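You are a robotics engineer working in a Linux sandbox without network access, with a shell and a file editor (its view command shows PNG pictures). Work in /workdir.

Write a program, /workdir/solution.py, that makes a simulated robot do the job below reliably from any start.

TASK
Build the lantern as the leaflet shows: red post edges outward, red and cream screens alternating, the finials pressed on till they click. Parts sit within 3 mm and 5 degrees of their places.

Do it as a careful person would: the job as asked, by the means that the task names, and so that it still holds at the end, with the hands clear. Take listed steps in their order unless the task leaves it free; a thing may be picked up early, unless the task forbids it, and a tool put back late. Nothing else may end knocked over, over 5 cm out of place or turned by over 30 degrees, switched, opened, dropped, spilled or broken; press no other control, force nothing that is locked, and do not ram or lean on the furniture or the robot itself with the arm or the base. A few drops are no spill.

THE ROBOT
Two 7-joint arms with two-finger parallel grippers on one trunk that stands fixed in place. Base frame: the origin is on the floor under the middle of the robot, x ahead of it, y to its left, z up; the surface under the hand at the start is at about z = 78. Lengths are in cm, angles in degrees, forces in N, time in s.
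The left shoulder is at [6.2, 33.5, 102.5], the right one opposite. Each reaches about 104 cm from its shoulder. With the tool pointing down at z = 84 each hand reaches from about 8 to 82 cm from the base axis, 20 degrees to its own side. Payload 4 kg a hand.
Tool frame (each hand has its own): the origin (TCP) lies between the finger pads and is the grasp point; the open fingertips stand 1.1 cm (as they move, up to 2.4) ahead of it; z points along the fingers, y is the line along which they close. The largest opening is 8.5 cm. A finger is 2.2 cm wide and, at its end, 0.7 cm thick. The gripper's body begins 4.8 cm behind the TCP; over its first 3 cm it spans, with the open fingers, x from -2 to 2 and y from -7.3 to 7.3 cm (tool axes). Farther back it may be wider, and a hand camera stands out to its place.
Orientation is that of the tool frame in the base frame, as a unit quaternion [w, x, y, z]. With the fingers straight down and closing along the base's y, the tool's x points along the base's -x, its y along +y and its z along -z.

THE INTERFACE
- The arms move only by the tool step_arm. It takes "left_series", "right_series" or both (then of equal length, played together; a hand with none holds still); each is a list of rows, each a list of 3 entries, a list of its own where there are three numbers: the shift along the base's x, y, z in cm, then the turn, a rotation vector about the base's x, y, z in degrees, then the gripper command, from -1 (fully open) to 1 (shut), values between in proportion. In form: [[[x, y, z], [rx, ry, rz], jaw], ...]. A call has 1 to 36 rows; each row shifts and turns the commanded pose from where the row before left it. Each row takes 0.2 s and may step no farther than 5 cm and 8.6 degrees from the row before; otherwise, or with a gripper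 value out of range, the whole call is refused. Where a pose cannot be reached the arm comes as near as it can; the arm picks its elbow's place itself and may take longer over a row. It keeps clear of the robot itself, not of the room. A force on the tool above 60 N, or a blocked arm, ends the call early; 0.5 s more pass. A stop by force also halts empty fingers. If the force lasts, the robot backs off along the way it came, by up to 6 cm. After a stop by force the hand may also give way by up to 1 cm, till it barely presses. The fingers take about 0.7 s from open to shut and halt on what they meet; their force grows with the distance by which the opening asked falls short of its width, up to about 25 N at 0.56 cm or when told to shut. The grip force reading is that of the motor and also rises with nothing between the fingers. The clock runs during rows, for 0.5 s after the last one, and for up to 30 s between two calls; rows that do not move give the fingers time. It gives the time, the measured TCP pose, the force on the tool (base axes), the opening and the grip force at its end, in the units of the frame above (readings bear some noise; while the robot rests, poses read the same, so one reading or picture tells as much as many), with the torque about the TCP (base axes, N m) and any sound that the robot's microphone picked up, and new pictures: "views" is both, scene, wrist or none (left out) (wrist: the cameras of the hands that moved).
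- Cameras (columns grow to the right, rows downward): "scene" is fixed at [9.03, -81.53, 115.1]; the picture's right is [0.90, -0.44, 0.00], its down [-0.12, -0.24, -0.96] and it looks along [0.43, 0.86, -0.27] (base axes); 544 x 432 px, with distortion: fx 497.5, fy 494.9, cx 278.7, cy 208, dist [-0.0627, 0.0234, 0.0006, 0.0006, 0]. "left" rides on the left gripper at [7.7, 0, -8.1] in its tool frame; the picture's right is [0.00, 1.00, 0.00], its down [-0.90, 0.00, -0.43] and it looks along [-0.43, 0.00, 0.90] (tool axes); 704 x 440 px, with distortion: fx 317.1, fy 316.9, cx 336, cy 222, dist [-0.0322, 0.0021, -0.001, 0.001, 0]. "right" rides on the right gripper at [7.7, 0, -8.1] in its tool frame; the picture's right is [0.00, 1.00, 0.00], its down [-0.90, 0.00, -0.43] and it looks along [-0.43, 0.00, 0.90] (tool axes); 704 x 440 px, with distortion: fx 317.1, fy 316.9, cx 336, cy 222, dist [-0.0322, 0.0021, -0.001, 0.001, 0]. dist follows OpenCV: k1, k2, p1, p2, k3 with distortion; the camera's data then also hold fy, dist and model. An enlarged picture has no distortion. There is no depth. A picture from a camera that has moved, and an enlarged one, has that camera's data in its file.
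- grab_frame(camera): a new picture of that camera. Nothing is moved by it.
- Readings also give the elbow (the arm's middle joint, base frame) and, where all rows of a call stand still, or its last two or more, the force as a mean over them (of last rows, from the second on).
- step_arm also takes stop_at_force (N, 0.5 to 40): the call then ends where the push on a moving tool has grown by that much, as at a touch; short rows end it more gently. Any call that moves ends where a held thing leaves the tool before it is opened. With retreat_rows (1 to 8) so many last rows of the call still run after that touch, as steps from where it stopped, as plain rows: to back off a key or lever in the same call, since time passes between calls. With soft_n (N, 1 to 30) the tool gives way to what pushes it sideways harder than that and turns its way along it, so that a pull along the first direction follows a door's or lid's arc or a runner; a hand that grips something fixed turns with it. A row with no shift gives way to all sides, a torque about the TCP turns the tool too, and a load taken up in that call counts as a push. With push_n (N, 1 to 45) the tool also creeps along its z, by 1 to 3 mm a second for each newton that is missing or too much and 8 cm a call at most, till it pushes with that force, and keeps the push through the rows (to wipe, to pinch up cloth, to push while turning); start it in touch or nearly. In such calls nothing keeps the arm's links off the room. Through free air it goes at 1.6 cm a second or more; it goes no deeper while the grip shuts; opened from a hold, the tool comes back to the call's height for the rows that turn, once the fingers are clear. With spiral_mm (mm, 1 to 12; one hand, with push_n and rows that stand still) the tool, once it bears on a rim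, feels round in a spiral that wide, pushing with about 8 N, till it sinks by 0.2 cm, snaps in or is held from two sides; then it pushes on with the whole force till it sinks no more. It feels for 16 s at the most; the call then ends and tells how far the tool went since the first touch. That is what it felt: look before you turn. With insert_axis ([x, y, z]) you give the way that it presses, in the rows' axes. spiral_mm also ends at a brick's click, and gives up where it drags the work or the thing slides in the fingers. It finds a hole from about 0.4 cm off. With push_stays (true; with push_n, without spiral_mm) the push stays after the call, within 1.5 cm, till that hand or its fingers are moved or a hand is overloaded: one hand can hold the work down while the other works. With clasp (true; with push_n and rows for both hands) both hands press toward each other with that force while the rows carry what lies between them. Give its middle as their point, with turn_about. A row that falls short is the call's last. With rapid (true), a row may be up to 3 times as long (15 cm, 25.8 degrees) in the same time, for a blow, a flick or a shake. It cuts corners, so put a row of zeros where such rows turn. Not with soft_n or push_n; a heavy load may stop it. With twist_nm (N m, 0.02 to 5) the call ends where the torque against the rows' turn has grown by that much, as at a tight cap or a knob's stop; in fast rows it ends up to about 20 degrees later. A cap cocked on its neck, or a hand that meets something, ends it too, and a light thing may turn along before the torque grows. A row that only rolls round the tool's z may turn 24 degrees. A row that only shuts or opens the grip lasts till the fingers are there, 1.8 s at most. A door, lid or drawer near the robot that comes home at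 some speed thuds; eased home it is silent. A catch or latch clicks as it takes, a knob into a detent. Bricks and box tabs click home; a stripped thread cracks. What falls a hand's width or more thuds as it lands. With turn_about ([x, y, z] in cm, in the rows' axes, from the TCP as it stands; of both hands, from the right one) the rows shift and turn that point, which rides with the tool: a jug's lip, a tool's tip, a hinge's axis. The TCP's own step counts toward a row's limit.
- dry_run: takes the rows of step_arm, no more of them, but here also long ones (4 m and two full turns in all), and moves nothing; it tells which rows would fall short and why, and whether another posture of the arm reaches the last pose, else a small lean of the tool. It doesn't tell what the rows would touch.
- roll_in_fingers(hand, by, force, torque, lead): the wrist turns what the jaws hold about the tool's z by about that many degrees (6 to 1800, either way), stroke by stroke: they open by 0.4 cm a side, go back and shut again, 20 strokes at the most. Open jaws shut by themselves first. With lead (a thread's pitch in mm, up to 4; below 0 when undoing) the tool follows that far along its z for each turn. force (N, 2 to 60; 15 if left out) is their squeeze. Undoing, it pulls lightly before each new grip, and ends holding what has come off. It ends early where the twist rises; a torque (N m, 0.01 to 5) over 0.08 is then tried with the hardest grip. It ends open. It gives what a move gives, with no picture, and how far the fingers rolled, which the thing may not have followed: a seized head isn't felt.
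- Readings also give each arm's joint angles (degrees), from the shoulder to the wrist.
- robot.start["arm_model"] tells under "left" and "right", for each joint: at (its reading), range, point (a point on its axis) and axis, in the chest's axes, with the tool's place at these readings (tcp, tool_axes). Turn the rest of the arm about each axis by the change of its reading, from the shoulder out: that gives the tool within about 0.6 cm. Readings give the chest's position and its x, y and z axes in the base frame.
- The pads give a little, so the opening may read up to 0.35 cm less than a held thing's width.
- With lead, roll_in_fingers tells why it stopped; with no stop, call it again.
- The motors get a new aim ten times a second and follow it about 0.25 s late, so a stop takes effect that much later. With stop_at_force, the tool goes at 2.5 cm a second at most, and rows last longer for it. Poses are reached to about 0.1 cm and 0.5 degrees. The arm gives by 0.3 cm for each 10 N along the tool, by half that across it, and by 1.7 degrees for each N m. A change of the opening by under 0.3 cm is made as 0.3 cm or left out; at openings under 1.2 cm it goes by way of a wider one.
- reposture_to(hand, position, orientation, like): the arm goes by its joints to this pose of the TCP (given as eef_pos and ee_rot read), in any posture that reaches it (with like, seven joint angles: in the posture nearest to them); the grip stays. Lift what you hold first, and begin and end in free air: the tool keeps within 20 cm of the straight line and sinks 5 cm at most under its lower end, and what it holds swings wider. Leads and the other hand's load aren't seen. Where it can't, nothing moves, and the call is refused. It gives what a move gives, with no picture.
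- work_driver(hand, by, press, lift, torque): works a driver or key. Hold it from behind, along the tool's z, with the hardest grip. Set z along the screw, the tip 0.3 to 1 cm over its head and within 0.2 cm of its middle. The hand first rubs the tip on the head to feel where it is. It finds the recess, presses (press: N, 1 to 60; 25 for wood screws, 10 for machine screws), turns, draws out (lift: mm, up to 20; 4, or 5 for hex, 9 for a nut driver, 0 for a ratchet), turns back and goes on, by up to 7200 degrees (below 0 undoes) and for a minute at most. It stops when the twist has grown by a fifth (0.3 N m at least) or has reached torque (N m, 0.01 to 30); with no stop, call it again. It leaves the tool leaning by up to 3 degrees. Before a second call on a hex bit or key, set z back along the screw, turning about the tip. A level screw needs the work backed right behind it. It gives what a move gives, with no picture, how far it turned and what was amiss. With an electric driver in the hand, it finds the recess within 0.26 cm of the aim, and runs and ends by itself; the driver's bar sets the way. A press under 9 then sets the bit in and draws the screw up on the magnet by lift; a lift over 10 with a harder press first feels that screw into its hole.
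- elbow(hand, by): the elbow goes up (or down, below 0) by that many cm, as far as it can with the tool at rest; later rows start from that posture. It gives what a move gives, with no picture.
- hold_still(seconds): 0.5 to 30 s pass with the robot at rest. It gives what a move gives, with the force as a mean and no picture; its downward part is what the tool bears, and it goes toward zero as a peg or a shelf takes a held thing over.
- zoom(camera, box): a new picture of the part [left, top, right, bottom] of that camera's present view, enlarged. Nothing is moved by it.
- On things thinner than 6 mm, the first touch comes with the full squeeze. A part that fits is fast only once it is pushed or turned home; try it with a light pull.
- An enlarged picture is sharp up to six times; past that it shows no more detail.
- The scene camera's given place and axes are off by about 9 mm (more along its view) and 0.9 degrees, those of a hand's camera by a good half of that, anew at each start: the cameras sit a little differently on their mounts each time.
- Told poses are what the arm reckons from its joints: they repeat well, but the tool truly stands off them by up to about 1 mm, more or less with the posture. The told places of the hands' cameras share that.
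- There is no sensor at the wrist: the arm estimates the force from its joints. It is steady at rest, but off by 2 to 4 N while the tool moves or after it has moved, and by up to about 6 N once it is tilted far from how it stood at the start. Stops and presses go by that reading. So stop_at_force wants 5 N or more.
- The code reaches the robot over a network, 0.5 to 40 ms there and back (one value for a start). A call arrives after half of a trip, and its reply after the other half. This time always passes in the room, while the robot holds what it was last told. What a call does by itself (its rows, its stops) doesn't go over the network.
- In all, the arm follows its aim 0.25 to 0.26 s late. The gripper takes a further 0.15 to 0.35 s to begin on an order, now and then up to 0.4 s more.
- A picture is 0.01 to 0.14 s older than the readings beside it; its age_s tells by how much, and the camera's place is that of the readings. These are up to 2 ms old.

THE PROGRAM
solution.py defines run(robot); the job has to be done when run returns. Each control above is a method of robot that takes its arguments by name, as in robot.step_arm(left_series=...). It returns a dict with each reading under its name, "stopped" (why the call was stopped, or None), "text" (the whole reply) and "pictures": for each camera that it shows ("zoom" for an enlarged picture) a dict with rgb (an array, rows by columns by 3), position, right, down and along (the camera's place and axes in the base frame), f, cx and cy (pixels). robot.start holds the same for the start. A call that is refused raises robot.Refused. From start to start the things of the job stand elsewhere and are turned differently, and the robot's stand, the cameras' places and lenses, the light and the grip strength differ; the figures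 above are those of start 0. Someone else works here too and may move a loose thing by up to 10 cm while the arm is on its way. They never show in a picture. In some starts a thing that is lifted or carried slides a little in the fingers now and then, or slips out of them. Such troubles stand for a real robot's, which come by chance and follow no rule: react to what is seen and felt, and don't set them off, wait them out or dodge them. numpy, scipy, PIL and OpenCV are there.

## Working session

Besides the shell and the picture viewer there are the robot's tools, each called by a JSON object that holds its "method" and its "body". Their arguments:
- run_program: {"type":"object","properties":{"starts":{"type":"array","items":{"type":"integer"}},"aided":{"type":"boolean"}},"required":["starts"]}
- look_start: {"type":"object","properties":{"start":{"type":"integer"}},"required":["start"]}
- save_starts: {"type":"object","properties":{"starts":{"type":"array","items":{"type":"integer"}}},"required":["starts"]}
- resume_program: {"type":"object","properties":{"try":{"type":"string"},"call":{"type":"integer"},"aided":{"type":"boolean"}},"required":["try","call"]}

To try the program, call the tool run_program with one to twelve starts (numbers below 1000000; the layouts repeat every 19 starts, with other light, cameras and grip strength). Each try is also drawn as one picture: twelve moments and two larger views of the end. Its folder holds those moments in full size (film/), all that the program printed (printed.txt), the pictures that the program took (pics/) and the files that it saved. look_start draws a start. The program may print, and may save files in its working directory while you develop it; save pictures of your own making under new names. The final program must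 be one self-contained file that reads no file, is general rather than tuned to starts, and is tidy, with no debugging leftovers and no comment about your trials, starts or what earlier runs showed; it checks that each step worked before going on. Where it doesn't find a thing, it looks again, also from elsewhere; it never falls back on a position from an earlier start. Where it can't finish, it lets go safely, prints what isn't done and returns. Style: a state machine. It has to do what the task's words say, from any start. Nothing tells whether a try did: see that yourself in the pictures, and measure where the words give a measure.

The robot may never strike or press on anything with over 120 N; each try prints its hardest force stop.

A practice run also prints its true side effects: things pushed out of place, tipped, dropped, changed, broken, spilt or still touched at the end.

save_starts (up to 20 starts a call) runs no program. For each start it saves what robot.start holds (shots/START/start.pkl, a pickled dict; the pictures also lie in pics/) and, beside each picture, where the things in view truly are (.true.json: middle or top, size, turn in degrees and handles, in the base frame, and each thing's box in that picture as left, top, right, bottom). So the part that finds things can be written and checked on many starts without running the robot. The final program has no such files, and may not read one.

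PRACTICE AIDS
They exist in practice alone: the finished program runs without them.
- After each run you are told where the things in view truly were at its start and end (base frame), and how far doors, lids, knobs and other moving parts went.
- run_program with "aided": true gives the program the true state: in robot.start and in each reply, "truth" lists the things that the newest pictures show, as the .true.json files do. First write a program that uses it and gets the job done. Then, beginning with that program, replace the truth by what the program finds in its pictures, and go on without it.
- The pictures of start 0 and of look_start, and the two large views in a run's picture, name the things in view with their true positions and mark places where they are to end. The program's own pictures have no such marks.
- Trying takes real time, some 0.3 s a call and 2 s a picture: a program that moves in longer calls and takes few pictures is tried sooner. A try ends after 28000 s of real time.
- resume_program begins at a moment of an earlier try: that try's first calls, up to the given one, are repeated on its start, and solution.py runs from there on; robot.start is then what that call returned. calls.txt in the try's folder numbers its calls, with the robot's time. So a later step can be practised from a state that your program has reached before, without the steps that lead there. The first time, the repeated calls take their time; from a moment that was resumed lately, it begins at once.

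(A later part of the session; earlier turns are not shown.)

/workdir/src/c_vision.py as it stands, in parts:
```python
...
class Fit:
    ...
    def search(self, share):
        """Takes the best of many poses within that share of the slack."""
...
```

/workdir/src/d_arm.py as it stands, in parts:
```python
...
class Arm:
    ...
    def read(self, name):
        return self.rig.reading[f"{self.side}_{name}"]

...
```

```bash
cd /workdir && cat src/z_debug.py dev/build.py dev/replay.py dev/ed.py; cat /tmp/t8.py /tmp/t9.py /tmp/v13.py; ls runs 2>/dev/null | tail -30; ls
```

```text
# ---- dev only ----
import pickle as _pk, time as _tm, io as _io, base64 as _b64, traceback as _tb
np.set_printoptions(precision=2, suppress=True, linewidth=200)
class _D: plain=[]; slide=0; drop={}; lifts=0; true_slide=0; cheat=False; random=None; dropping=None; n=0; clock=0; log=None; rec=None; truth=[]; hook=None; fits=[]; t0=_tm.time(); stop=None; resume=None; job=None
def _log(*a):
    if _D.log is None: _D.log=open('log.txt','w')
    _D.log.write(' '.join(str(x) for x in a)+'\n'); _D.log.flush()
_SHAPES={k:v for k,v in list(globals().items()) if isinstance(v,(Shape,Kind))}
_NAME={id(v):k for k,v in _SHAPES.items()}
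def _nm(t): return _NAME.get(id(t.shape),'lantern')
def _ps(p): return '%s az%.0f ln%.1f'%(p.p, azimuth(p.axis) if p.lean>45 else p.yaw, p.lean)
class _P(_pk.Pickler):
    def persistent_id(s,o):
        if isinstance(o,(Shape,Kind)) and id(o) in _NAME: return _NAME[id(o)]
        if isinstance(o,Rig): return 'rig'
        if isinstance(o,View): return 'none'
        if isinstance(o,type) and globals().get(o.__name__) is o: return 'c:'+o.__name__
class _U(_pk.Unpickler):
    def persistent_load(s,k): return s.rig if k=='rig' else None if k=='none' else globals()[k[2:]] if k[:2]=='c:' else _SHAPES[k]
_call=Rig.call
def _rcall(self,name,**a):
    _D.n+=1
    try: r=_call(self,name,**a)
    except Setback as e:
        _log('  #%d'%_D.n,name,'REFUSED',e)
        if _D.rec: _pk.dump((name,a,str(e)),_D.rec); _D.rec.flush()
        raise
    if _D.rec:
        c=dict(r); c['pictures']={k:dict(v,rgb=cv2.imencode('.png',np.uint8(v['rgb']))[1].tobytes()) for k,v in (r.get('pictures') or {}).items()}
        _pk.dump((name,a,c),_D.rec); _D.rec.flush()
    if r.get('truth'): _D.truth=r['truth']
    if 'clock' in r:
        _D.clock=r['clock']; h=a.get('hand') or ('left' if 'left_series' in a else 'right')
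        ex=[l for l in r['text'].split('\n') if l and not l.startswith(('left_','right_','chest','clock','truth')) and 'joints allow' not in l]
        _log('  #%d t%.0f'%(_D.n,_D.clock),name[:4],h[0],len(a.get(h+'_series',[])),{k:v for k,v in a.items() if 'series' not in k and k in('stop_at_force','push_n','soft_n','spiral_mm')} or '',r[h+'_eef_pos'],'F',r[h+'_wrist_force'],'o',r[h+'_opening'],str(ex)[:260] if ex else '')
    elif name=='dry_run':
        if 'every row' not in r['text']: _log('  #%d dry'%_D.n,r['text'][:300])
    else: _log('  #%d'%_D.n,name)
    return r
Rig.call=_rcall
_best=best_fit
def best_fit(fits,keep=3):
    t,s=_best(fits,keep); _D.fits.append(round(s,2))
    if _D.hook: _D.hook(t,s,fits[0].views,fits[0].others)
    return t,s
def _err(t):
    key={'CANDLE':'candle','FINIAL':'finial','POST':'post','SCREEN':'screen','RING':'ring','BASE':'base'}.get(_nm(t))
    T=_D.truth.get('things',[]) if isinstance(_D.truth,dict) else _D.truth
    c=[a for a in T if key and key in a['name']]
    if not c: return ''
    m={'POST':t.pose@[-.13,0,6.25],'FINIAL':t.pose@[0,0,1.235]}.get(_nm(t),t.middle)
    a=min(c,key=lambda a:norm(np.array(a['centre'])-m))
    return 'ERR%s tyaw%s ttilt%s'%(m-a['centre'],a.get('yaw'),a.get('tilt'))
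def _wrap(cls,name,show):
    f=getattr(cls,name)
    def g(self,*a,**k):
        _D.fits=[]; r=f(self,*a,**k); _log('     ',name,_D.fits[-8:],show(self,r,a)); return r
    setattr(cls,name,g)
def _th(t): return 'None' if t is None else '%s %s %s'%(_nm(t),_ps(t.pose),_err(t))
_wrap(Bench,'identify',lambda s,r,a:_th(r))
_wrap(Bench,'confirm',lambda s,r,a:_th(r)+(' moved %s'%(r.pose.p-a[0].pose.p) if r else ''))
_wrap(Bench,'refit_base',lambda s,r,a:(r,_th(s.base)))
_wrap(Bench,'spot_base',lambda s,r,a:(r,s.base and _th(s.base)))
_wrap(Bench,'spot_tray',lambda s,r,a:(r,a[0] in s.trays and _th(s.trays[a[0]])))
_wrap(Arm,'gauge',lambda s,r,a:s.mount@s.lens-s.lens)
_wrap(Bench,'spot_ring',lambda s,r,a:[_th(t) for t in s.parts(RINGS)])
_wrap(Bench,'spot_racked',lambda s,r,a:[(t.colour,round(t.pose.yaw)) for t in s.loose if t.shape is a[0].shape])
_wrap(Bench,'calibrate',lambda s,r,a:('mount',a[0].mount@a[0].lens-a[0].lens,rotvec_of(a[0].mount.R),'wood',a[0].wood))
_wrap(Job,'withdraw',lambda s,r,a:'MISS %d sunk %.2f falls %s'%(s.seat.misses,s.sunk,{round(k,2):round(v,2) for k,v in s.falls.items()}))
_wrap(Job,'lower',lambda s,r,a:'h %.2f foot %s'%(r,(s.arm.held.pose.p-s.bench.seated(s.seat).pose.p)[:2]))
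_wrap(Bench,'pinned',lambda s,r,a:r.p-s.seated(a[0]).pose.p)
_wrap(Bench,'is_seated',lambda s,r,a:(a[0].name,r))
_wrap(Arm,'see_load',lambda s,r,a:(_th(s.held),'fall %.2f'%r,'slid',s.load.pose@(_D.job.grasp.tool@[0,0,fingertip(s.width)-1])-[0,0,fingertip(s.width)-1],rotvec_of(s.load.pose.R@_D.job.grasp.tool.R)))
def _state(st):
    name=st.name.lower(); f=getattr(Job,name)
    def g(self):
        if _D.stop and _D.stop(self,st): _D.stop=None; _log('STOP'); return State.DONE
        if _D.clock>2500 and st is not State.FINISH: _log('TIMECAP'); return State.FINISH
        extra=''
        if st is State.TAKE: extra='%s tool %s fingers %s cost %.1f direct %s'%(_th(self.part),(self.part.pose@self.grasp.tool).p,(self.part.pose@self.grasp.tool).axis,self.grasp.cost,self.grasp.direct)
        _log('== %s #%d t%.0f real%.0f'%(st.name,_D.n,_D.clock,_tm.time()-_D.t0),self.seat and '%s@%.0f'%(self.seat.name,self.seat.pose.yaw) or '',extra)
        if _D.rec and st in (State.NEXT,State.CARRY,State.PRESS,State.RECOVER):
            b=_io.BytesIO(); _P(b).dump((st.name,self.__dict__)); _pk.dump(('state',_D.n,b.getvalue()),_D.rec)
        try: return f(self)
        except Setback as e: _log('!! SETBACK',e); raise
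        except Exception: _log(_tb.format_exc()); raise
    setattr(Job,name,g)
for _s in State:
    if _s is not State.DONE: _state(_s)
_set_gap=Arm.set_gap
_take=Job.take
def _inj_take(self):
    if _D.random is None: _D.random=np.random.default_rng(int(abs(self.bench.base.pose.p[0])*1000))
    R=_D.random; g=self.grasp; k=KIND_OF[self.part.shape]; s=R.uniform(.8,g.sag-.4) if g.sag and R.random()<_D.slide else 0
    def gap(arm,w):
        if w==0 and s:
            part=min(self.bench.loose,key=lambda t:norm(t.middle-self.part.middle)); d=s*part.pose.axis
            arm.move(arm.pose.shifted(d)); part.pose=part.pose.shifted(d); _log('     INJECT slide %.2f'%s)
        return _set_gap(arm,w)
    Arm.set_gap=gap
    try: r=_take(self)
    finally: Arm.set_gap=_set_gap
    if s: self.arm.move(self.arm.pose.raised(s))
    _D.true_slide=s; c=_D.drop.get(k.name)
    if c:
        c[0]-=1
        if c[0]==0: c.pop(0); _D.dropping=R.choice([0,0,0,1,2,3,R.integers(4,16)]); _log('     INJECT drop at row',_D.dropping)
    return r
Job.take=_inj_take
_rows=Arm.rows
def _inj_rows(self,start,poses):
    rows,end=_rows(self,start,poses)
    import sys
    if _D.dropping is not None and self.load and sys._getframe(1).f_code.co_name=='follow' and len(rows)>6:
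        k=min(_D.dropping,len(rows)-5); _D.dropping=None
        for row in rows[k:k+3]: row[2]=1-2*(self.width+1.0)/OPEN
    return rows,end
Arm.rows=_inj_rows
_align=Job.align
def _inj_align(self):
    r=_align(self); _log('     TRUE SLIDE %.2f'%_D.true_slide)
    return r
Job.align=_inj_align
def _restore(job,blob):
    u=_U(_io.BytesIO(blob)); u.rig=job.rig; name,d=u.load(); job.__dict__.update(d); return State[name]
def run(robot):
    if list(robot.start.get('left_eef_pos',[]))[:2] in _D.plain: _D.slide=0
    _D.rec=open('rec.pkl','wb'); c=dict(robot.start); c['pictures']={k:{a:b for a,b in v.items() if a!='rgb'} for k,v in (c.get('pictures') or {}).items()}; _pk.dump(c,_D.rec)
    if _D.resume:
        job=Job.__new__(Job); job.rig=Rig(robot); _D.n,reading,blob=_pk.loads(_b64.b64decode(_D.resume)); _pk.dump(('resume',_D.n,(reading,blob)),_D.rec)
        if 'left_eef_pos' not in job.rig.reading: job.rig.reading=reading
        st=_restore(job,blob); first=Job.survey
        def once(self): Job.survey=first; return st
        Job.survey=once
    else: job=Job(robot)
    _D.job=job; job.run()
"""build.py [final] | [stop=EXPR] [resume=RUN:CALL]"""
import sys,glob,pickle,base64
src=''.join(open(f).read() for f in sorted(glob.glob('/workdir/src/[a-y]_*.py')))
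if 'final' not in sys.argv:
    src+=open('/workdir/src/z_debug.py').read()
    for a in sys.argv[1:]:
        if a.startswith('stop='): src+='_D.stop=lambda j,st: %s\n'%a[5:]
        if a.startswith('set='): src+=a[4:]+'\n'
        if a.startswith('add='): src+=open(a[4:]).read()
        if a.startswith('resume='):
            d,n=a[7:].split(':'); f=open('/workdir/runs/%s/rec.pkl'%d,'rb'); reading=pickle.load(f); best=None
            while True:
                try: r=pickle.load(f)
                except EOFError: break
                if r[0]=='state':
                    if r[1]<=int(n) and (best is None or r[1]>best[0]): best=(r[1],reading,r[2])
                elif isinstance(r[2],dict) and 'clock' in r[2]: reading=r[2]
            print('resume at call',best[0]); src+='_D.resume=%r\n'%base64.b64encode(pickle.dumps(best))
compile(src,'solution.py','exec'); open('/workdir/solution.py','w').write(src); print(src.count('\n'),'lines')
"""replay.py RUN FROM TO [k] : replays a recorded run offline from the last saved state before call FROM; draws all fits made between calls FROM..TO"""
import sys,glob,pickle,os,numpy as np
from PIL import Image
exec(open('/workdir/dev/vl.py').read())
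exec(compile(open('/workdir/src/z_debug.py').read(),'z_debug','exec'))
def load(d):
    f=open('/workdir/runs/%s/rec.pkl'%d,'rb'); start=pickle.load(f); calls={}; states=[]; n=0
    while True:
        try: r=pickle.load(f)
        except Exception: break
        if r[0]=='state': states.append(r[1:])
        elif r[0]=='resume': n=r[1]; calls[n]=('x',{},r[2][0]); states.append((n,r[2][1]))
        else: n+=1; calls[n]=r
    return start,calls,states
class End(BaseException): pass
class Fake:
    class Refused(Exception): pass
    def __init__(s,d,start,calls,last): s.d,s.start,s.calls,s.last=d,start,calls,last
    def __getattr__(s,name):
        def f(**a):
            n=_D.n
            if n>s.last or n not in s.calls: raise End
            nm,_,r=s.calls[n]
            if nm!=name: print('DIVERGED at',n,name,'vs',nm); raise End
            if isinstance(r,str): raise s.Refused(r)
            r=dict(r); r['pictures']={k:dict(v,rgb=cv2.imdecode(np.frombuffer(v['rgb'],'uint8'),1)) for k,v in r['pictures'].items()}
            return r
        return f
def job_at(d,n,last=1e9):
    start,calls,states=load(d); robot=Fake(d,start,calls,last); ok=[s for s in states if s[0]<=n]
    if not ok: _D.n=0; job=Job(robot); st=State.SURVEY
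    else:
        _D.n,blob=ok[-1]; job=Job.__new__(Job); job.rig=Rig(robot)
        job.rig.reading=[calls[k][2] for k in sorted(calls) if k<=_D.n and isinstance(calls[k][2],dict) and 'clock' in calls[k][2]][-1]; st=_restore(job,blob)
    _D.job=job; return job,st
def replay(d,a,b):
    job,st=job_at(d,a,b); out=[]
    _D.hook=lambda t,s,views,others: out.append((_D.n,t,s,views,others)) if _D.n>=a else None
    first=Job.survey
    if st is not State.SURVEY:
        def once(self): Job.survey=first; return st
        Job.survey=once
    try: job.run()
    except End: pass
    return job,out
_D.log=open('/tmp/replay.txt','w')
if __name__=='__main__' and len(sys.argv)>3 and sys.argv[0].endswith('replay.py'):
    job,out=replay(sys.argv[1],int(sys.argv[2]),int(sys.argv[3])); ims=[];labels=[]
    pick=eval(sys.argv[4]) if len(sys.argv)>4 else None
    for i,(n,t,s,views,others) in enumerate(out):
        print(i,n,_nm(t),round(s,2),_ps(t.pose))
        if pick is None or i in pick:
            for v in views[-2:]: ims.append(draw(v,[t],others)); labels.append('%d #%d %s %.2f'%(i,n,_nm(t),s))
    sheet(ims[:8],2,labels=labels)
_cache={}
def rec(d):
    if d not in _cache: _cache.clear(); _cache[d]=load(d)
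    return _cache[d]
def reading_at(d,n):
    start,calls,_=rec(d); return ([start]+[calls[k][2] for k in sorted(calls) if k<=n and isinstance(calls[k][2],dict) and 'clock' in calls[k][2]])[-1]
def state_at(d,n):
    start,calls,states=rec(d); job=Job.__new__(Job); job.rig=Rig(Fake(d,start,calls,0)); job.rig.reading=reading_at(d,n)
    _restore(job,[s for s in states if s[0]<=n][-1][1]); _D.job=job; return job
def view_at(job,d,n):
    name,a,r=rec(d)[1][n]; keep=job.rig.reading; job.rig.reading=reading_at(d,n); p=list(r['pictures'].values())[0]
    v=job.arms[a['camera']].view_of(dict(p,rgb=cv2.imdecode(np.frombuffer(p['rgb'],'uint8'),1))); job.rig.reading=keep; v.side=a['camera']; v.n=n; v.truth=r.get('truth'); return v
def pics_after(job,d,n):
    """the pictures taken after call n up to the next move"""
    calls=rec(d)[1]; out=[]; n+=1
    while n in calls and calls[n][0] in ('grab_frame','zoom'): out.append(view_at(job,d,n)); n+=1
    return out
def aligns(d,kind=''):
    return [(int(m[1]),m[2]) for m in re.finditer(r'== ALIGN #(\d+) \S+ \S+ (.*?) *\n',open('/workdir/runs/%s/log.txt'%d).read()) if kind in m[2]]
def true_of(thing,views):
    key={'CANDLE':'candle','FINIAL':'finial','POST':'post','SCREEN':'screen','RING':'ring','BASE':'base'}[_nm(thing)]
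    m={'POST':thing.pose@[-.13,0,6.25],'FINIAL':thing.pose@[0,0,1.235]}.get(_nm(thing),thing.middle)
    c=[a for v in views for a in (v.truth or []) if key in a['name']]
    if not c: return None,None
    a=min(c,key=lambda a:norm(np.array(a['centre'])-m)); d=np.array(a['centre'])-m
    return (d,a) if norm(d)<3 else (None,None)
def event(path):
    d,n,name,blob,reading,pics=pickle.load(open(path,'rb')); job=Job.__new__(Job); job.rig=Rig.__new__(Rig); job.rig.reading=reading; _restore(job,blob); _D.job=job; job.arm=job.carrier()
    own=[];aside=[]
    for nm,a,r in pics:
        p=list(r['pictures'].values())[0]; v=job.arms[a['camera']].view_of(dict(p,rgb=cv2.imdecode(np.frombuffer(p['rgb'],'uint8'),1))); v.truth=r.get('truth')
        if a['camera']==job.arm.side:
            if not aside: own.append(v)
        elif nm=='zoom' and not aside: aside.append(v)
    return job,own,aside
def sub(p,a,b):
    p='/workdir/src/'+p if '/' not in p else p
    s=open(p).read(); assert s.count(a)==1,(p,a[:80],s.count(a)); open(p,'w').write(s.replace(a,b))
def between(p,a,b,new):
    p='/workdir/src/'+p if '/' not in p else p
    s=open(p).read(); assert s.count(a)==1,(p,a[:80],s.count(a)); i=s.index(a); j=s.index(b,i+1) if b else len(s); open(p,'w').write(s[:i]+new+s[j:])
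import sys; B=sys.argv[1:]; sys.argv=['x']
exec(open('/tmp/t5.py').read())
import time
raw=[c.cell_contents for c in Arm.see_load.__closure__ if getattr(c.cell_contents,'__name__','')=='see_load'][0]
out={}
for path in sorted(glob.glob('/tmp/ev/*.pkl'))[int(B[0])::2]:
    job,own,aside=event(path); arm=job.arm; d,t=truth_step(job,own+aside)
    if d is None or not aside: continue
    y=arm.pose.R[:,1]; x=unit(np.cross(y,-UP)); R=np.column_stack([x,y,np.cross(x,y)]); m0=arm.held.middle; row=[]
    for turning in (False,):
        t0=time.time(); fall=raw(arm,job.taken,own,aside,job.bench.things(),{0.:0.})
        row.append(np.r_[(arm.held.middle-m0-d)@R,rotvec_of(arm.load.pose.R@job.taken.pose.R.T)[1],fall,time.time()-t0])
    out[path[8:-4]]=(d@R,t,np.array(row))
pickle.dump(out,open('/tmp/m%s.pkl'%B[0],'wb'))
import pickle,numpy as np
np.set_printoptions(precision=2,suppress=True,linewidth=200)
o={**pickle.load(open('/tmp/m0.pkl','rb')),**pickle.load(open('/tmp/m1.pkl','rb'))}
for k in sorted(o,key=lambda k:k.split('_')[-1]+k):
    d,t,r=o[k]
    if d[2]>.45 or t>2 or np.abs(r[:,4]).max()>.1 or np.abs(r[:,3]).max()>.5: print('%-22s true u%5.2f d%5.2f t%2d | '%(k[9:],d[0],d[2],t),' | '.join('eu%5.2f ed%5.2f r%5.1f'%(a[0],a[2],a[3]) for a in r))
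for kind in ('post','screen','candle'):
    a=np.array([o[k][2] for k in o if kind in k and o[k][0][2]<.45 and o[k][1]<3]); print(kind,len(a),np.percentile(a[:,:,0],[0,10,50,90,100],axis=0).T.tolist().__repr__()[:0],np.percentile(a[:,:,0],[0,10,50,90,100],axis=0).T.ravel(),a[:,:,5].mean(0))
import sys; B=sys.argv[1:]; sys.argv=['x']
exec(open('/workdir/dev/replay.py').read())
ims=[];labels=[]
for spec in B:
    d,n=spec.split(':'); n=int(n)
    job=state_at(d,n); views=pics_after(job,d,n); arm=job.arm=job.carrier()
    own=[v for v in views if v.side==arm.side]; aside=[v for v in views if v.side!=arm.side][-1:]
    job.rig.reading=reading_at(d,n)
    arm.see_load(job.taken,own,aside,job.bench.things(),job.falls)
    for v in own+aside: ims.append(draw(v,[arm.held],job.bench.things())); labels.append('%s #%d'%(d,v.n))
sheet(ims,3,labels=labels)
019_start17
019_start20
019_start21
019_start22
019_start23
019_start24
019_start25
020_start23
021_start12
021_start17
021_start21
021_start22
021_start23
021_start25
021_start26
021_start27
021_start28
021_start29
022_start21
022_start23
022_start25
022_start30
022_start31
022_start32
022_start33
022_start34
022_start35
022_start36
022_start37
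022_start38
dev
pics
runs
shots
solution.py
src
start0
truth_all.txt
```

```bash
cd /workdir && cat dev/lg.sh; for r in runs/02[12]_*; do echo "== $r"; grep -n -B0 "SETBACK" $r/log.txt | head -8; done; cat /tmp/cal.py; cat /tmp/x5.py
```

```text
#!/bin/bash
# lg.sh RUN FROM TO : log lines between calls
awk -v a=$2 -v b=$3 '{ if (match($0,/#[0-9]+/)) n=substr($0,RSTART+1,RLENGTH-1)+0; if (n>=a && n<=b) print }' /workdir/runs/$1/log.txt | grep -v "grab_frame\|zoom$" | sed -e "s/\[\"stopped in row \([0-9]*\).*the force on the tool changed.*/STOP\1/" -e "s/{'stop_at_force': \([0-9.]*\)}/f\1/" -e 's/array//g' -e 's/np\.//g' | cut -c1-${4:-200}
== runs/021_start12
596:!! SETBACK the finial lies otherwise than it seemed
== runs/021_start17
== runs/021_start21
439:!! SETBACK the part slipped out of the fingers
--
572:!! SETBACK the right arm finds no way there
--
582:!! SETBACK the right arm finds no way there
--
623:!! SETBACK no cream screen is to be seen
--
== runs/021_start22
1066:!! SETBACK the finial does not go in
--
1085:!! SETBACK the finial does not go in
--
1103:!! SETBACK the finial does not go in
--
1124:!! SETBACK the finial does not go in
--
== runs/021_start23
113:!! SETBACK the candle is not in its place
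--
202:!! SETBACK no candle is to be seen
--
278:!! SETBACK no candle is to be seen
--
354:!! SETBACK no candle is to be seen
--
== runs/021_start25
383:!! SETBACK the screen is not where it was
--
765:!! SETBACK the red screen does not go in
--
769:!! SETBACK the part slipped out of the fingers
--
806:!! SETBACK no red screen is to be seen
--
== runs/021_start26
== runs/021_start27
== runs/021_start28
== runs/021_start29
== runs/022_start21
== runs/022_start23
683:!! SETBACK the left arm can't change its posture
--
829:!! SETBACK the finial is not where it was
--
881:!! SETBACK no finial can be taken
== runs/022_start25
797:!! SETBACK the finial is not where it was
== runs/022_start30
731:!! SETBACK the left hand fell short
== runs/022_start31
1149:!! SETBACK the finial is not where it was
== runs/022_start32
== runs/022_start33
812:!! SETBACK the finial is not where it was
== runs/022_start34
650:!! SETBACK the finial is not where it was
--
785:!! SETBACK the part slipped out of the fingers
== runs/022_start35
887:!! SETBACK the post does not go in
--
905:!! SETBACK the post does not go in
--
923:!! SETBACK the post does not go in
--
941:!! SETBACK the post does not go in
--
== runs/022_start36
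64:!! SETBACK the candle is not where it was
== runs/022_start37
704:!! SETBACK the left hand fell short
== runs/022_start38
581:!! SETBACK the finial is not where it was
--
764:!! SETBACK the part slipped out of the fingers
--
1032:!! SETBACK the finial did not click
--
1047:!! SETBACK the finial did not click
--
import sys; B=sys.argv[1:]; sys.argv=['x']
exec(open('/workdir/dev/replay.py').read())
def cal(d):
    blob,start,out=pickle.load(open('/tmp/cal/%s.pkl'%d,'rb')); job=Job.__new__(Job); job.rig=Rig.__new__(Rig); job.rig.reading=start; _restore(job,blob); _D.job=job; views={}
    for side in out:
        views[side]=[]
        for n,r,reading in out[side]:
            job.rig.reading=reading; p=list(r['pictures'].values())[0]; v=job.arms[side].view_of(dict(p,rgb=cv2.imdecode(np.frombuffer(p['rgb'],'uint8'),1))); v.n=n; v.truth=r.get('truth'); v.opening=reading[side+'_opening']; views[side].append(v)
    return job,views
CAL=sorted(f[:-4] for f in os.listdir('/tmp/cal'))
exec(open('/tmp/cal.py').read())
import time
seen=set()
for d in [d for d in CAL[::-1] if d.split('_')[1] not in seen and not seen.add(d.split('_')[1])][int(B[0])::2]:
    job,views=cal(d); out=''; b=Bench(); old=job.bench
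    for side,kind in (('right',SCREENS),('left',POSTS)):
        arm=job.arms[side]; P=vec(0,0,-1); was=arm.mount
        t=b.trays
        first=views[side][0]; t0=time.time(); arm.gauge([first],True); s0=_D.fits[-1]; m0=arm.mount; ok=b.spot_tray(side,[first]); s1=_D.fits[-1] if _D.fits else 0
        if not ok: b.trays[side]=old.trays[side]
        vs=[v for v in views[side] if abs(norm(v.eye-old.trays[side].pose@[-6 if side=='left' else 3,0,2])-35)<2.5][:4]
        b.loose+=b.rack(kind); b.calibrate(arm,kind,vs); far=arm.lens+35*arm.gaze
        tr=agreement(b.trays[side],vs,b.loose); ra=np.mean([agreement(p,vs,b.things()[:0]+[o for o in b.things() if o is not p]) for p in b.loose if p.shape is kind.shape])
        new=arm.mount
        for v in vs: v.remount(was)
        tr0=agreement(old.trays[side],vs,old.loose); ra0=np.mean([agreement(p,vs,[o for o in old.things() if o is not p]) for p in old.loose if p.shape is kind.shape] or [0])
        out+=' | %.2f %.2f %s %.2f far%s rot%s tray %.2f>%.2f rack %.2f>%.2f'%(s0,norm(m0@P-new@P),'ok' if ok else 'NO',s1,new@far-was@far,rotvec_of(new.R),tr0,tr,ra0,ra)
        if side=='right': out+=' z%.2f'%(b.parts(RINGS)[0].pose.p[2]-80 if b.parts(RINGS) else 9)
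    print(d[4:],out,'%.0f'%(time.time()-t0),flush=True)
```

```bash
cd /workdir && python3 - <<'E'
import re,glob
for d in sorted(glob.glob('runs/01[5-9]_*')+glob.glob('runs/02*')):
    try: t=open(d+'/log.txt').read()
    except: continue
    blocks=re.split(r'\n(?=== )',t); k=0
    for i,b in enumerate(blocks):
        if b.startswith('== TAKE'):
            o=re.findall(r' o ([\d.]+)',b)
            if 'not where' in b or 'otherwise' in b: continue
            k+=1
            nxt=blocks[i+1] if i+1<len(blocks) else ''
            slip='slipped' in b or 'slipped' in nxt
            if 'direct False' in b.split('\n')[0] and 'FINIAL' in b.split('\n')[0] or slip:
                print(d[5:],'take',k,b.split('\n')[0][8:50],re.search(r'cost \S+',b)[0],o[-3:],nxt[:12],'SLIP' if slip else '')
E
```

```text
015_start12 take 16 #375 t582 real811 finial@-120 FINIAL [43.0 cost 1.2 ['2.68', '1.73', '1.73'] == RELAY #38 
015_start14 take 1 #48 t72 real98  FINIAL [44.9  11.72 78.9 ] cost 3.2 ['2.72', '1.81', '1.81'] == RELAY #57 
015_start14 take 18 #403 t632 real874 finial@60 FINIAL [38.57  cost 1.2 ['2.76', '1.72', '1.72'] == RELAY #41 
015_start14 take 20 #435 t685 real937 finial@-120 FINIAL [32.3 cost 1.2 ['2.72', '1.72', '1.72'] == RELAY #44 
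015_start14 take 22 #467 t736 real993 finial@120 FINIAL [41.82 cost 1.8 ['0.0', '2.67', '2.67'] == RECOVER # 
015_start14 take 24 #503 t782 real1046 finial@180 FINIAL [43.6 cost 2.5 ['3.32', '2.48', '2.48'] == RELAY #51 
015_start15 take 18 #442 t678 real926 finial@-120 FINIAL [41.3 cost 2.5 ['3.39', '2.49', '2.49'] == RELAY #45 
015_start15 take 20 #475 t732 real982 finial@120 FINIAL [42.16 cost 2.0 ['3.33', '2.49', '2.49'] == RELAY #48 
015_start15 take 22 #508 t787 real1039 finial@180 FINIAL [29.5 cost 3.0 ['3.33', '2.49', '2.49'] == RELAY #51 
015_start18 take 17 #383 t581 real828 finial@-120 FINIAL [42.4 cost 2.0 ['2.64', '1.72', '1.72'] == RELAY #39 
015_start18 take 19 #415 t636 real885 finial@60 FINIAL [43.65  cost 1.8 ['2.64', '1.72', '1.72'] == RELAY #42 
015_start18 take 21 #447 t692 real945 finial@180 FINIAL [31.66 cost 2.5 ['3.32', '2.48', '2.48'] == RELAY #45 
015_start18 take 23 #479 t740 real1004 finial@120 FINIAL [41.5 cost 2.0 ['3.36', '2.48', '2.48'] == RELAY #48 
015_start19 take 17 #420 t631 real885 finial@-120 FINIAL [38.5 cost 0.0 ['2.72', '1.72', '1.72'] == RELAY #42 
015_start19 take 19 #452 t686 real948 finial@60 FINIAL [32.23  cost 1.2 ['2.72', '1.81', '1.81'] == RELAY #46 
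015_start19 take 21 #484 t734 real1000 finial@180 FINIAL [34.7 cost 2.5 ['3.32', '2.48', '2.48'] == RELAY #49 
015_start19 take 23 #516 t782 real1056 finial@120 FINIAL [44.0 cost 2.5 ['3.32', '2.48', '2.48'] == RELAY #52 
018_start1 take 1 #48 t59 real110 post@120 POST [56.23 28.04 cost 0.0 ['3.28', '1.72', '1.72'] == CARRY #56 SLIP
018_start1 take 2 #67 t94 real136 post@60 POST [53.97 14.29  cost 0.0 ['3.28', '1.72', '1.72'] == CARRY #75 SLIP
018_start1 take 3 #86 t124 real161 post@60 POST [60.87 13.15 cost 0.0 ['3.28', '1.72', '1.72'] == CARRY #94 SLIP
018_start1 take 4 #107 t157 real193 red screen@150 SCREEN [  cost 0.0 ['2.36', '0.4', '0.4'] == CARRY #11 SLIP
018_start1 take 5 #126 t187 real217 red screen@150 SCREEN [  cost 0.0 ['2.4', '0.4', '0.4'] == CARRY #13 SLIP
018_start1 take 6 #145 t213 real243 red screen@30 SCREEN [ 6 cost 0.0 ['2.4', '0.4', '0.4'] == CARRY #15 SLIP
018_start12 take 1 #48 t75 real118 post@120 POST [47.95 24.98 cost 0.0 ['3.29', '1.73', '1.73'] == CARRY #56 SLIP
018_start12 take 2 #67 t107 real143 post@0 POST [48.04 18.    cost 0.0 ['3.29', '1.73', '1.73'] == CARRY #75 SLIP
018_start12 take 3 #87 t142 real173 post@120 POST [54.87 32.0 cost 0.0 ['3.29', '1.73', '1.73'] == CARRY #95 SLIP
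018_start12 take 4 #108 t173 real200 red screen@150 SCREEN [  cost 0.0 ['2.35', '0.4', '0.4'] == CARRY #11 SLIP
018_start12 take 5 #127 t206 real231 red screen@150 SCREEN [  cost 0.0 ['2.4', '0.4', '0.4'] == CARRY #13 SLIP
018_start12 take 6 #146 t234 real270 red screen@150 SCREEN [  cost 0.0 ['2.4', '0.4', '0.4'] == CARRY #15 SLIP
018_start14 take 1 #48 t74 real118 post@120 POST [47.96 25.01 cost 0.0 ['3.32', '1.72', '1.72'] == CARRY #56 SLIP
018_start14 take 2 #67 t108 real145 post@60 POST [54.94 25.02 cost 0.0 ['3.28', '1.72', '1.72'] == CARRY #75 SLIP
018_start14 take 3 #87 t144 real175 post@0 POST [54.92 31.98  cost 0.0 ['3.28', '1.72', '1.72'] == CARRY #95 SLIP
018_start14 take 4 #108 t179 real203 red screen@-90 SCREEN [  cost 0.0 ['2.39', '0.41', '0.41'] == CARRY #11 SLIP
018_start14 take 5 #128 t214 real236 red screen@-90 SCREEN [  cost 0.0 ['2.39', '0.41', '0.41'] == CARRY #13 SLIP
018_start14 take 6 #148 t246 real285 red screen@30 SCREEN [ 5 cost 0.0 ['2.39', '0.41', '0.41'] == CARRY #15 SLIP
018_start16 take 1 #48 t73 real101 post@120 POST [48.04 24.99 cost 0.0 ['3.29', '1.73', '1.73'] == CARRY #56 SLIP
018_start16 take 2 #67 t107 real131 post@60 POST [55.03 24.97 cost 0.0 ['3.29', '1.73', '1.73'] == CARRY #75 SLIP
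018_start16 take 3 #86 t137 real156 post@120 POST [48.01 18.  cost 0.0 ['3.29', '1.73', '1.73'] == CARRY #95 SLIP
018_start16 take 4 #108 t168 real184 red screen@30 SCREEN [ 5 cost 0.0 ['2.45', '0.41', '0.41'] == CARRY #11 SLIP
018_start16 take 5 #127 t202 real222 red screen@150 SCREEN [  cost 0.0 ['2.4', '0.41', '0.41'] == CARRY #13 SLIP
018_start16 take 6 #146 t227 real264 red screen@30 SCREEN [ 5 cost 0.0 ['2.4', '0.41', '0.41'] == CARRY #15 SLIP
018_start18 take 1 #46 t53 real94 post@120 POST [55.12 31.53  cost 0.0 ['3.28', '1.72', '1.72'] == CARRY #54 SLIP
018_start18 take 2 #65 t88 real123 post@120 POST [55.24 24.55 cost 0.0 ['3.28', '1.72', '1.72'] == CARRY #73 SLIP
018_start18 take 3 #84 t118 real150 post@0 POST [48.14 31.43  cost 0.0 ['3.28', '1.72', '1.72'] == CARRY #92 SLIP
018_start18 take 4 #105 t153 real178 red screen@30 SCREEN [ 6 cost 0.0 ['2.4', '0.4', '0.4'] == CARRY #11 SLIP
018_start18 take 5 #124 t187 real213 red screen@-90 SCREEN [  cost 0.0 ['2.4', '0.4', '0.4'] == CARRY #13 SLIP
018_start18 take 6 #144 t219 real264 red screen@150 SCREEN [  cost 0.0 ['2.4', '0.4', '0.4'] == CARRY #15 SLIP
018_start2 take 1 #48 t60 real111 post@120 POST [54.97 25.13 cost 0.0 ['3.31', '1.72', '1.72'] == CARRY #56 SLIP
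018_start2 take 2 #67 t93 real136 post@120 POST [54.9  32.11 cost 0.0 ['3.28', '1.72', '1.72'] == CARRY #75 SLIP
018_start2 take 3 #86 t122 real163 post@0 POST [47.9  32.01  cost 0.0 ['3.28', '1.72', '1.72'] == CARRY #94 SLIP
018_start2 take 4 #107 t160 real193 red screen@150 SCREEN [  cost 0.0 ['2.44', '0.4', '0.4'] == CARRY #11 SLIP
018_start2 take 5 #126 t192 real219 red screen@30 SCREEN [ 6 cost 0.0 ['2.41', '0.4', '0.4'] == CARRY #13 SLIP
018_start2 take 6 #146 t224 real260 red screen@150 SCREEN [  cost 0.0 ['2.41', '0.4', '0.4'] == CARRY #15 SLIP
018_start4 take 1 #48 t74 real123 post@60 POST [55.05 25.01  cost 0.0 ['3.35', '1.73', '1.73'] == CARRY #56 SLIP
018_start4 take 2 #68 t117 real153 post@120 POST [55.02 18.0 cost 0.0 ['3.28', '1.73', '1.73'] == CARRY #76 SLIP
018_start4 take 3 #87 t146 real180 post@120 POST [55.09 32.0 cost 0.0 ['3.28', '1.73', '1.73'] == CARRY #95 SLIP
018_start4 take 4 #108 t180 real207 red screen@150 SCREEN [  cost 0.0 ['2.38', '0.4', '0.4'] == CARRY #11 SLIP
018_start4 take 5 #127 t211 real235 red screen@30 SCREEN [ 5 cost 0.0 ['2.41', '0.4', '0.4'] == CARRY #13 SLIP
018_start4 take 6 #146 t241 real264 red screen@-90 SCREEN [  cost 0.0 ['2.41', '0.4', '0.4'] == CARRY #15 SLIP
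018_start5 take 1 #48 t60 real109 post@60 POST [47.94 18.05  cost 0.0 ['3.31', '1.73', '1.73'] == CARRY #56 SLIP
018_start5 take 2 #68 t99 real138 post@0 POST [47.94 25.01 8 cost 0.0 ['3.29', '1.73', '1.73'] == CARRY #76 SLIP
018_start5 take 3 #87 t131 real164 post@0 POST [54.92 25.04  cost 0.0 ['3.29', '1.73', '1.73'] == CARRY #95 SLIP
018_start5 take 4 #108 t166 real194 red screen@-90 SCREEN [  cost 0.0 ['2.39', '0.39', '0.39'] == CARRY #11 SLIP
018_start5 take 5 #128 t201 real223 red screen@-90 SCREEN [  cost 0.0 ['2.39', '0.39', '0.39'] == CARRY #13 SLIP
018_start5 take 6 #148 t232 real252 red screen@150 SCREEN [  cost 0.0 ['2.39', '0.39', '0.39'] == CARRY #15 SLIP
018_start5 take 7 #167 t258 real290 ring@0 RING [ 39.7  -28. cost 0.0 ['5.29', '3.31', '3.31'] == CARRY #17 SLIP
018_start7 take 1 #48 t75 real123 post@120 POST [57.02 19.   cost 0.0 ['3.26', '1.73', '1.73'] == CARRY #56 SLIP
018_start7 take 2 #67 t108 real148 post@60 POST [50.3  26.22 cost 0.0 ['3.26', '1.73', '1.73'] == CARRY #75 SLIP
018_start7 take 3 #87 t146 real181 post@60 POST [50.02 19.25 cost 0.0 ['3.26', '1.73', '1.73'] == CARRY #95 SLIP
018_start7 take 4 #108 t180 real209 red screen@30 SCREEN [ 5 cost 0.0 ['2.45', '0.41', '0.41'] == CARRY #11 SLIP
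018_start7 take 5 #127 t215 real239 red screen@-90 SCREEN [  cost 0.0 ['2.41', '0.41', '0.41'] == CARRY #13 SLIP
018_start7 take 6 #146 t240 real266 red screen@150 SCREEN [  cost 0.0 ['2.41', '0.41', '0.41'] == CARRY #15 SLIP
018_start7 take 7 #165 t269 real321 ring@0 RING [ 39.61 -28. cost 0.0 ['5.3', '3.33', '3.33'] == CARRY #17 SLIP
018_start9 take 1 #46 t53 real103 post@60 POST [54.9  31.89  cost 0.0 ['3.32', '1.72', '1.72'] == CARRY #54 SLIP
018_start9 take 2 #66 t95 real134 post@60 POST [47.89 31.89  cost 0.0 ['3.28', '1.72', '1.72'] == CARRY #74 SLIP
018_start9 take 3 #86 t133 real169 post@0 POST [47.91 24.91  cost 0.0 ['3.28', '1.72', '1.72'] == CARRY #94 SLIP
018_start9 take 4 #107 t169 real197 red screen@150 SCREEN [  cost 0.0 ['2.36', '0.41', '0.41'] == CARRY #11 SLIP
018_start9 take 5 #126 t200 real225 red screen@30 SCREEN [ 5 cost 0.0 ['2.4', '0.41', '0.41'] == CARRY #13 SLIP
019_start11 take 20 #510 t746 real1139 finial@120 FINIAL [41.4 cost 2.0 ['3.31', '2.48', '2.48'] == RELAY #51 
019_start12 take 16 #393 t604 real969 finial@-120 FINIAL [43.0 cost 1.2 ['2.68', '1.73', '1.73'] == RELAY #40 
019_start12 take 18 #433 t668 real1059 finial@0 FINIAL [37.93  cost 2.5 ['3.31', '2.48', '2.48'] == RELAY #44 
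019_start12 take 20 #465 t716 real1129 finial@180 FINIAL [34.3 cost 2.5 ['3.4', '2.48', '2.48'] == RELAY #47 
019_start12 take 22 #505 t776 real1212 finial@60 FINIAL [42.47 cost 2.5 ['3.31', '2.48', '2.48'] == RELAY #51 
019_start16 take 17 #431 t664 real1083 finial@-120 FINIAL [34. cost 1.2 ['2.83', '1.75', '1.75'] == RELAY #43 
019_start16 take 19 #463 t712 real1150 finial@60 FINIAL [38.21 cost 1.2 ['2.71', '1.8', '1.8'] == RELAY #47 SLIP
019_start16 take 21 #497 t769 real1221 finial@180 FINIAL [37.1 cost 2.0 ['2.71', '1.73', '1.73'] == RELAY #50 
019_start16 take 22 #510 t790 real1245 finial@180 FINIAL [41.2 cost 0.3 ['2.71', '1.73', '1.73'] == CARRY #51 SLIP
019_start16 take 23 #524 t810 real1272 finial@180 FINIAL [32.2 cost 2.5 ['3.41', '2.47', '2.47'] == RELAY #53 
019_start16 take 25 #556 t860 real1335 finial@120 FINIAL [44.1 cost 2.5 ['3.31', '2.47', '2.47'] == RELAY #56 
019_start20 take 19 #465 t705 real1160 finial@180 FINIAL [38.9 cost 1.2 ['2.64', '1.76', '1.76'] == RELAY #47 
019_start20 take 21 #497 t758 real1228 finial@120 FINIAL [48.1 cost 2.0 ['3.32', '2.48', '2.48'] == RELAY #50 
019_start23 take 17 #474 t689 real1057 finial@-120 FINIAL [35. cost 0.4 ['2.72', '1.77', '1.77'] == RELAY #48 
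019_start23 take 19 #513 t746 real1132 finial@60 FINIAL [36.9  cost 1.2 ['2.72', '1.73', '1.73'] == RELAY #52 
019_start23 take 21 #545 t796 real1195 finial@180 FINIAL [37.7 cost 1.2 ['2.64', '1.73', '1.73'] == RELAY #55 
019_start24 take 17 #420 t606 real900 finial@60 FINIAL [42.95  cost 2.0 ['3.33', '2.47', '2.47'] == RELAY #42 
019_start24 take 19 #452 t657 real972 finial@-120 FINIAL [38.2 cost 1.8 ['2.73', '1.64', '1.64'] == RELAY #46 
019_start24 take 21 #484 t706 real1039 finial@120 FINIAL [44.2 cost 2.6 ['2.73', '1.79', '1.79'] == RELAY #49 
019_start24 take 23 #516 t761 real1105 finial@180 FINIAL [42.3 cost 1.8 ['2.73', '1.64', '1.64'] == RELAY #52 
021_start12 take 16 #375 t591 real903 finial@-120 FINIAL [43.0 cost 1.2 ['2.68', '1.73', '1.73'] == RELAY #38 
021_start12 take 18 #419 t652 real987 finial@0 FINIAL [37.94 2 cost 2.5 ['3.4', '2.48', '2.48'] == RELAY #42 
021_start12 take 20 #451 t698 real1059 finial@180 FINIAL [34.3 cost 2.5 ['3.4', '2.52', '2.52'] == RELAY #45 
021_start12 take 22 #483 t748 real1146 finial@60 FINIAL [42.91 cost 2.5 ['3.4', '2.48', '2.48'] == RELAY #49 
021_start12 take 24 #515 t796 real1226 finial@120 FINIAL [43.3 cost 7.4 ['3.52', '2.68', '2.68'] == RELAY #52 
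021_start17 take 17 #415 t630 real994 finial@60 FINIAL [43.52  cost 1.2 ['2.75', '1.72', '1.72'] == RELAY #42 
021_start17 take 19 #447 t683 real1072 finial@-120 FINIAL [37. cost 1.2 ['2.73', '1.72', '1.72'] == RELAY #45 
021_start17 take 21 #479 t736 real1164 finial@120 FINIAL [42.3 cost 2.0 ['3.41', '2.49', '2.49'] == RELAY #48 
021_start17 take 23 #511 t784 real1248 finial@180 FINIAL [33.1 cost 2.6 ['2.73', '1.72', '1.72'] == RELAY #51 
021_start22 take 20 #678 t978 real1617 finial@120 FINIAL [32.3 cost 1.2 ['2.86', '1.73', '1.73'] == RELAY #68 
021_start26 take 18 #472 t728 real1106 finial@60 FINIAL [41.07 cost 1.2 ['2.65', '1.72', '1.72'] == RELAY #48 
021_start26 take 20 #504 t774 real1182 finial@180 FINIAL [43.2 cost 2.9 ['3.32', '2.52', '2.52'] == RELAY #51 
021_start26 take 22 #536 t824 real1250 finial@120 FINIAL [45.9 cost 2.5 ['3.32', '2.48', '2.48'] == RELAY #54 
021_start27 take 17 #410 t610 real956 finial@-120 FINIAL [49.4 cost 1.8 ['2.75', '1.73', '1.73'] == RELAY #41 
021_start27 take 19 #442 t661 real1027 finial@60 FINIAL [44.99 cost 2.0 ['3.32', '2.48', '2.48'] == RELAY #45 
021_start27 take 21 #474 t711 real1112 finial@180 FINIAL [46.6 cost 2.5 ['3.35', '2.48', '2.48'] == RELAY #48 
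021_start27 take 23 #506 t763 real1204 finial@120 FINIAL [49.1 cost 7.4 ['3.56', '2.67', '2.67'] == RELAY #51 
021_start28 take 18 #415 t622 real928 finial@60 FINIAL [34.06  cost 2.0 ['2.62', '1.73', '1.73'] == RELAY #42 
021_start28 take 20 #447 t672 real1003 finial@180 FINIAL [32.9 cost 2.5 ['3.33', '2.5', '2.5'] == RELAY #45 
021_start29 take 18 #454 t732 real1146 finial@-120 FINIAL [51. cost 0.0 ['2.73', '1.71', '1.71'] == RELAY #46 
021_start29 take 20 #486 t784 real1229 finial@120 FINIAL [51.4 cost 0.4 ['2.73', '1.71', '1.71'] == RELAY #49 
021_start29 take 22 #518 t833 real1310 finial@180 FINIAL [58.5 cost 2.5 ['3.41', '2.48', '2.48'] == RELAY #52 
022_start21 take 19 #430 t674 real1119 finial@60 FINIAL [34.43 cost 0.4 ['2.81', '1.73', '1.73'] == RELAY #43 
022_start21 take 21 #462 t721 real1224 finial@120 FINIAL [37.6 cost 2.5 ['3.36', '2.52', '2.52'] == RELAY #47 
022_start23 take 16 #397 t630 real1019 finial@0 FINIAL [34.95  cost 0.4 ['2.72', '1.73', '1.73'] == RELAY #40 
022_start23 take 18 #444 t688 real1112 finial@-120 FINIAL [36. cost 1.2 ['2.64', '1.73', '1.73'] == RELAY #45 
022_start23 take 20 #476 t738 real1227 finial@60 FINIAL [37.68 cost 1.2 ['2.64', '1.73', '1.73'] == RELAY #48 
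022_start23 take 22 #509 t792 real1329 finial@180 FINIAL [44.2 cost 7.0 ['3.33', '1.77', '1.77'] == RELAY #51 
022_start25 take 19 #455 t734 real1181 finial@60 FINIAL [39.12 cost 2.5 ['3.4', '2.48', '2.48'] == RELAY #46 
022_start25 take 21 #487 t786 real1273 finial@120 FINIAL [37.8 cost 7.5 ['3.31', '1.73', '1.73'] == RELAY #49 
022_start30 take 20 #456 t719 real1197 finial@120 FINIAL [41.6 cost 2.0 ['3.32', '2.48', '2.48'] == RELAY #46 
022_start31 take 17 #580 t940 real1554 finial@0 FINIAL [43.25  cost 1.2 ['2.73', '1.71', '1.71'] == RELAY #58 
022_start31 take 19 #612 t994 real1618 finial@180 FINIAL [38.1 cost 2.5 ['3.39', '2.52', '2.52'] == RELAY #62 
022_start31 take 21 #644 t1042 real1673 finial@60 FINIAL [43.0 cost 2.5 ['3.39', '2.49', '2.49'] == RELAY #65 
022_start31 take 23 #676 t1090 real1732 finial@120 FINIAL [43. cost 7.4 ['3.51', '2.41', '1.77'] == RELAY #68 
022_start32 take 2 #59 t85 real114  FINIAL [54.34  7.09 78.9  cost 2.0 ['3.4', '2.48', '2.48'] == RELAY #67 
022_start32 take 20 #462 t736 real1182 finial@-120 FINIAL [40. cost 0.0 ['2.6', '1.72', '1.72'] == RELAY #47 
022_start32 take 22 #494 t788 real1273 finial@120 FINIAL [54.0 cost 1.8 ['2.65', '1.72', '1.72'] == RELAY #50 
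022_start32 take 24 #526 t841 real1366 finial@180 FINIAL [52.4 cost 1.8 ['2.65', '1.72', '1.72'] == RELAY #53 
022_start33 take 16 #376 t613 real957 finial@-60 FINIAL [38.57 cost 1.2 ['2.79', '1.73', '1.73'] == RELAY #38 
022_start33 take 18 #408 t661 real1033 finial@60 FINIAL [32.41 cost 1.2 ['2.72', '1.73', '1.73'] == RELAY #41 
022_start33 take 20 #440 t710 real1097 finial@-120 FINIAL [41. cost 1.8 ['2.72', '1.63', '1.63'] == RELAY #44 
022_start33 take 22 #472 t756 real1209 finial@120 FINIAL [43.6 cost 2.5 ['3.33', '2.49', '2.49'] == RELAY #48 
022_start33 take 24 #504 t807 real1307 finial@180 FINIAL [45.  cost 8.4 ['3.33', '1.81', '1.81'] == RELAY #51 
022_start34 take 18 #455 t716 real1178 finial@-120 FINIAL [41. cost 2.5 ['3.41', '2.48', '2.48'] == RELAY #46 
022_start34 take 20 #488 t766 real1265 finial@120 FINIAL [42.1 cost 2.0 ['3.32', '2.45', '2.45'] == RELAY #49 SLIP
022_start34 take 22 #523 t817 real1364 finial@180 FINIAL [29.5 cost 3.0 ['3.35', '2.48', '2.48'] == RELAY #53 
022_start36 take 17 #500 t764 real1283 finial@60 FINIAL [43.26 cost 1.2 ['2.81', '1.72', '1.72'] == RELAY #50 
022_start36 take 19 #532 t818 real1374 finial@-120 FINIAL [37. cost 1.2 ['2.73', '1.72', '1.72'] == RELAY #54 
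022_start36 take 21 #564 t870 real1461 finial@120 FINIAL [42.1 cost 2.0 ['3.39', '2.5', '2.5'] == RELAY #57 
022_start36 take 23 #596 t917 real1528 finial@180 FINIAL [32.9 cost 2.6 ['2.73', '1.72', '1.72'] == RELAY #60 
022_start37 take 17 #408 t646 real1025 finial@-120 FINIAL [43. cost 1.8 ['2.72', '1.72', '1.72'] == RELAY #41 
022_start37 take 19 #440 t701 real1138 finial@60 FINIAL [42.26 cost 2.0 ['2.72', '1.72', '1.72'] == RELAY #44 
022_start37 take 21 #472 t753 real1228 finial@180 FINIAL [31.4 cost 2.5 ['3.32', '2.48', '2.48'] == RELAY #48 
022_start37 take 23 #504 t803 real1315 finial@120 FINIAL [41.3 cost 2.0 ['3.32', '2.48', '2.48'] == RELAY #51 
022_start38 take 17 #407 t642 real1038 finial@-120 FINIAL [38. cost 0.0 ['2.64', '1.72', '1.72'] == RELAY #41 
022_start38 take 19 #439 t693 real1146 finial@60 FINIAL [32.22 cost 1.2 ['2.72', '1.8', '1.8'] == RELAY #44 
022_start38 take 21 #471 t743 real1231 finial@180 FINIAL [34.6 cost 2.5 ['3.32', '2.48', '2.48'] == RELAY #47 SLIP
022_start38 take 22 #485 t762 real1270 finial@180 FINIAL [37.4 cost 1.2 ['2.68', '1.72', '1.72'] == RELAY #49 
022_start38 take 24 #576 t881 real1511 finial@120 FINIAL [44.0 cost 2.5 ['3.32', '2.48', '2.48'] == RELAY #58 
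```

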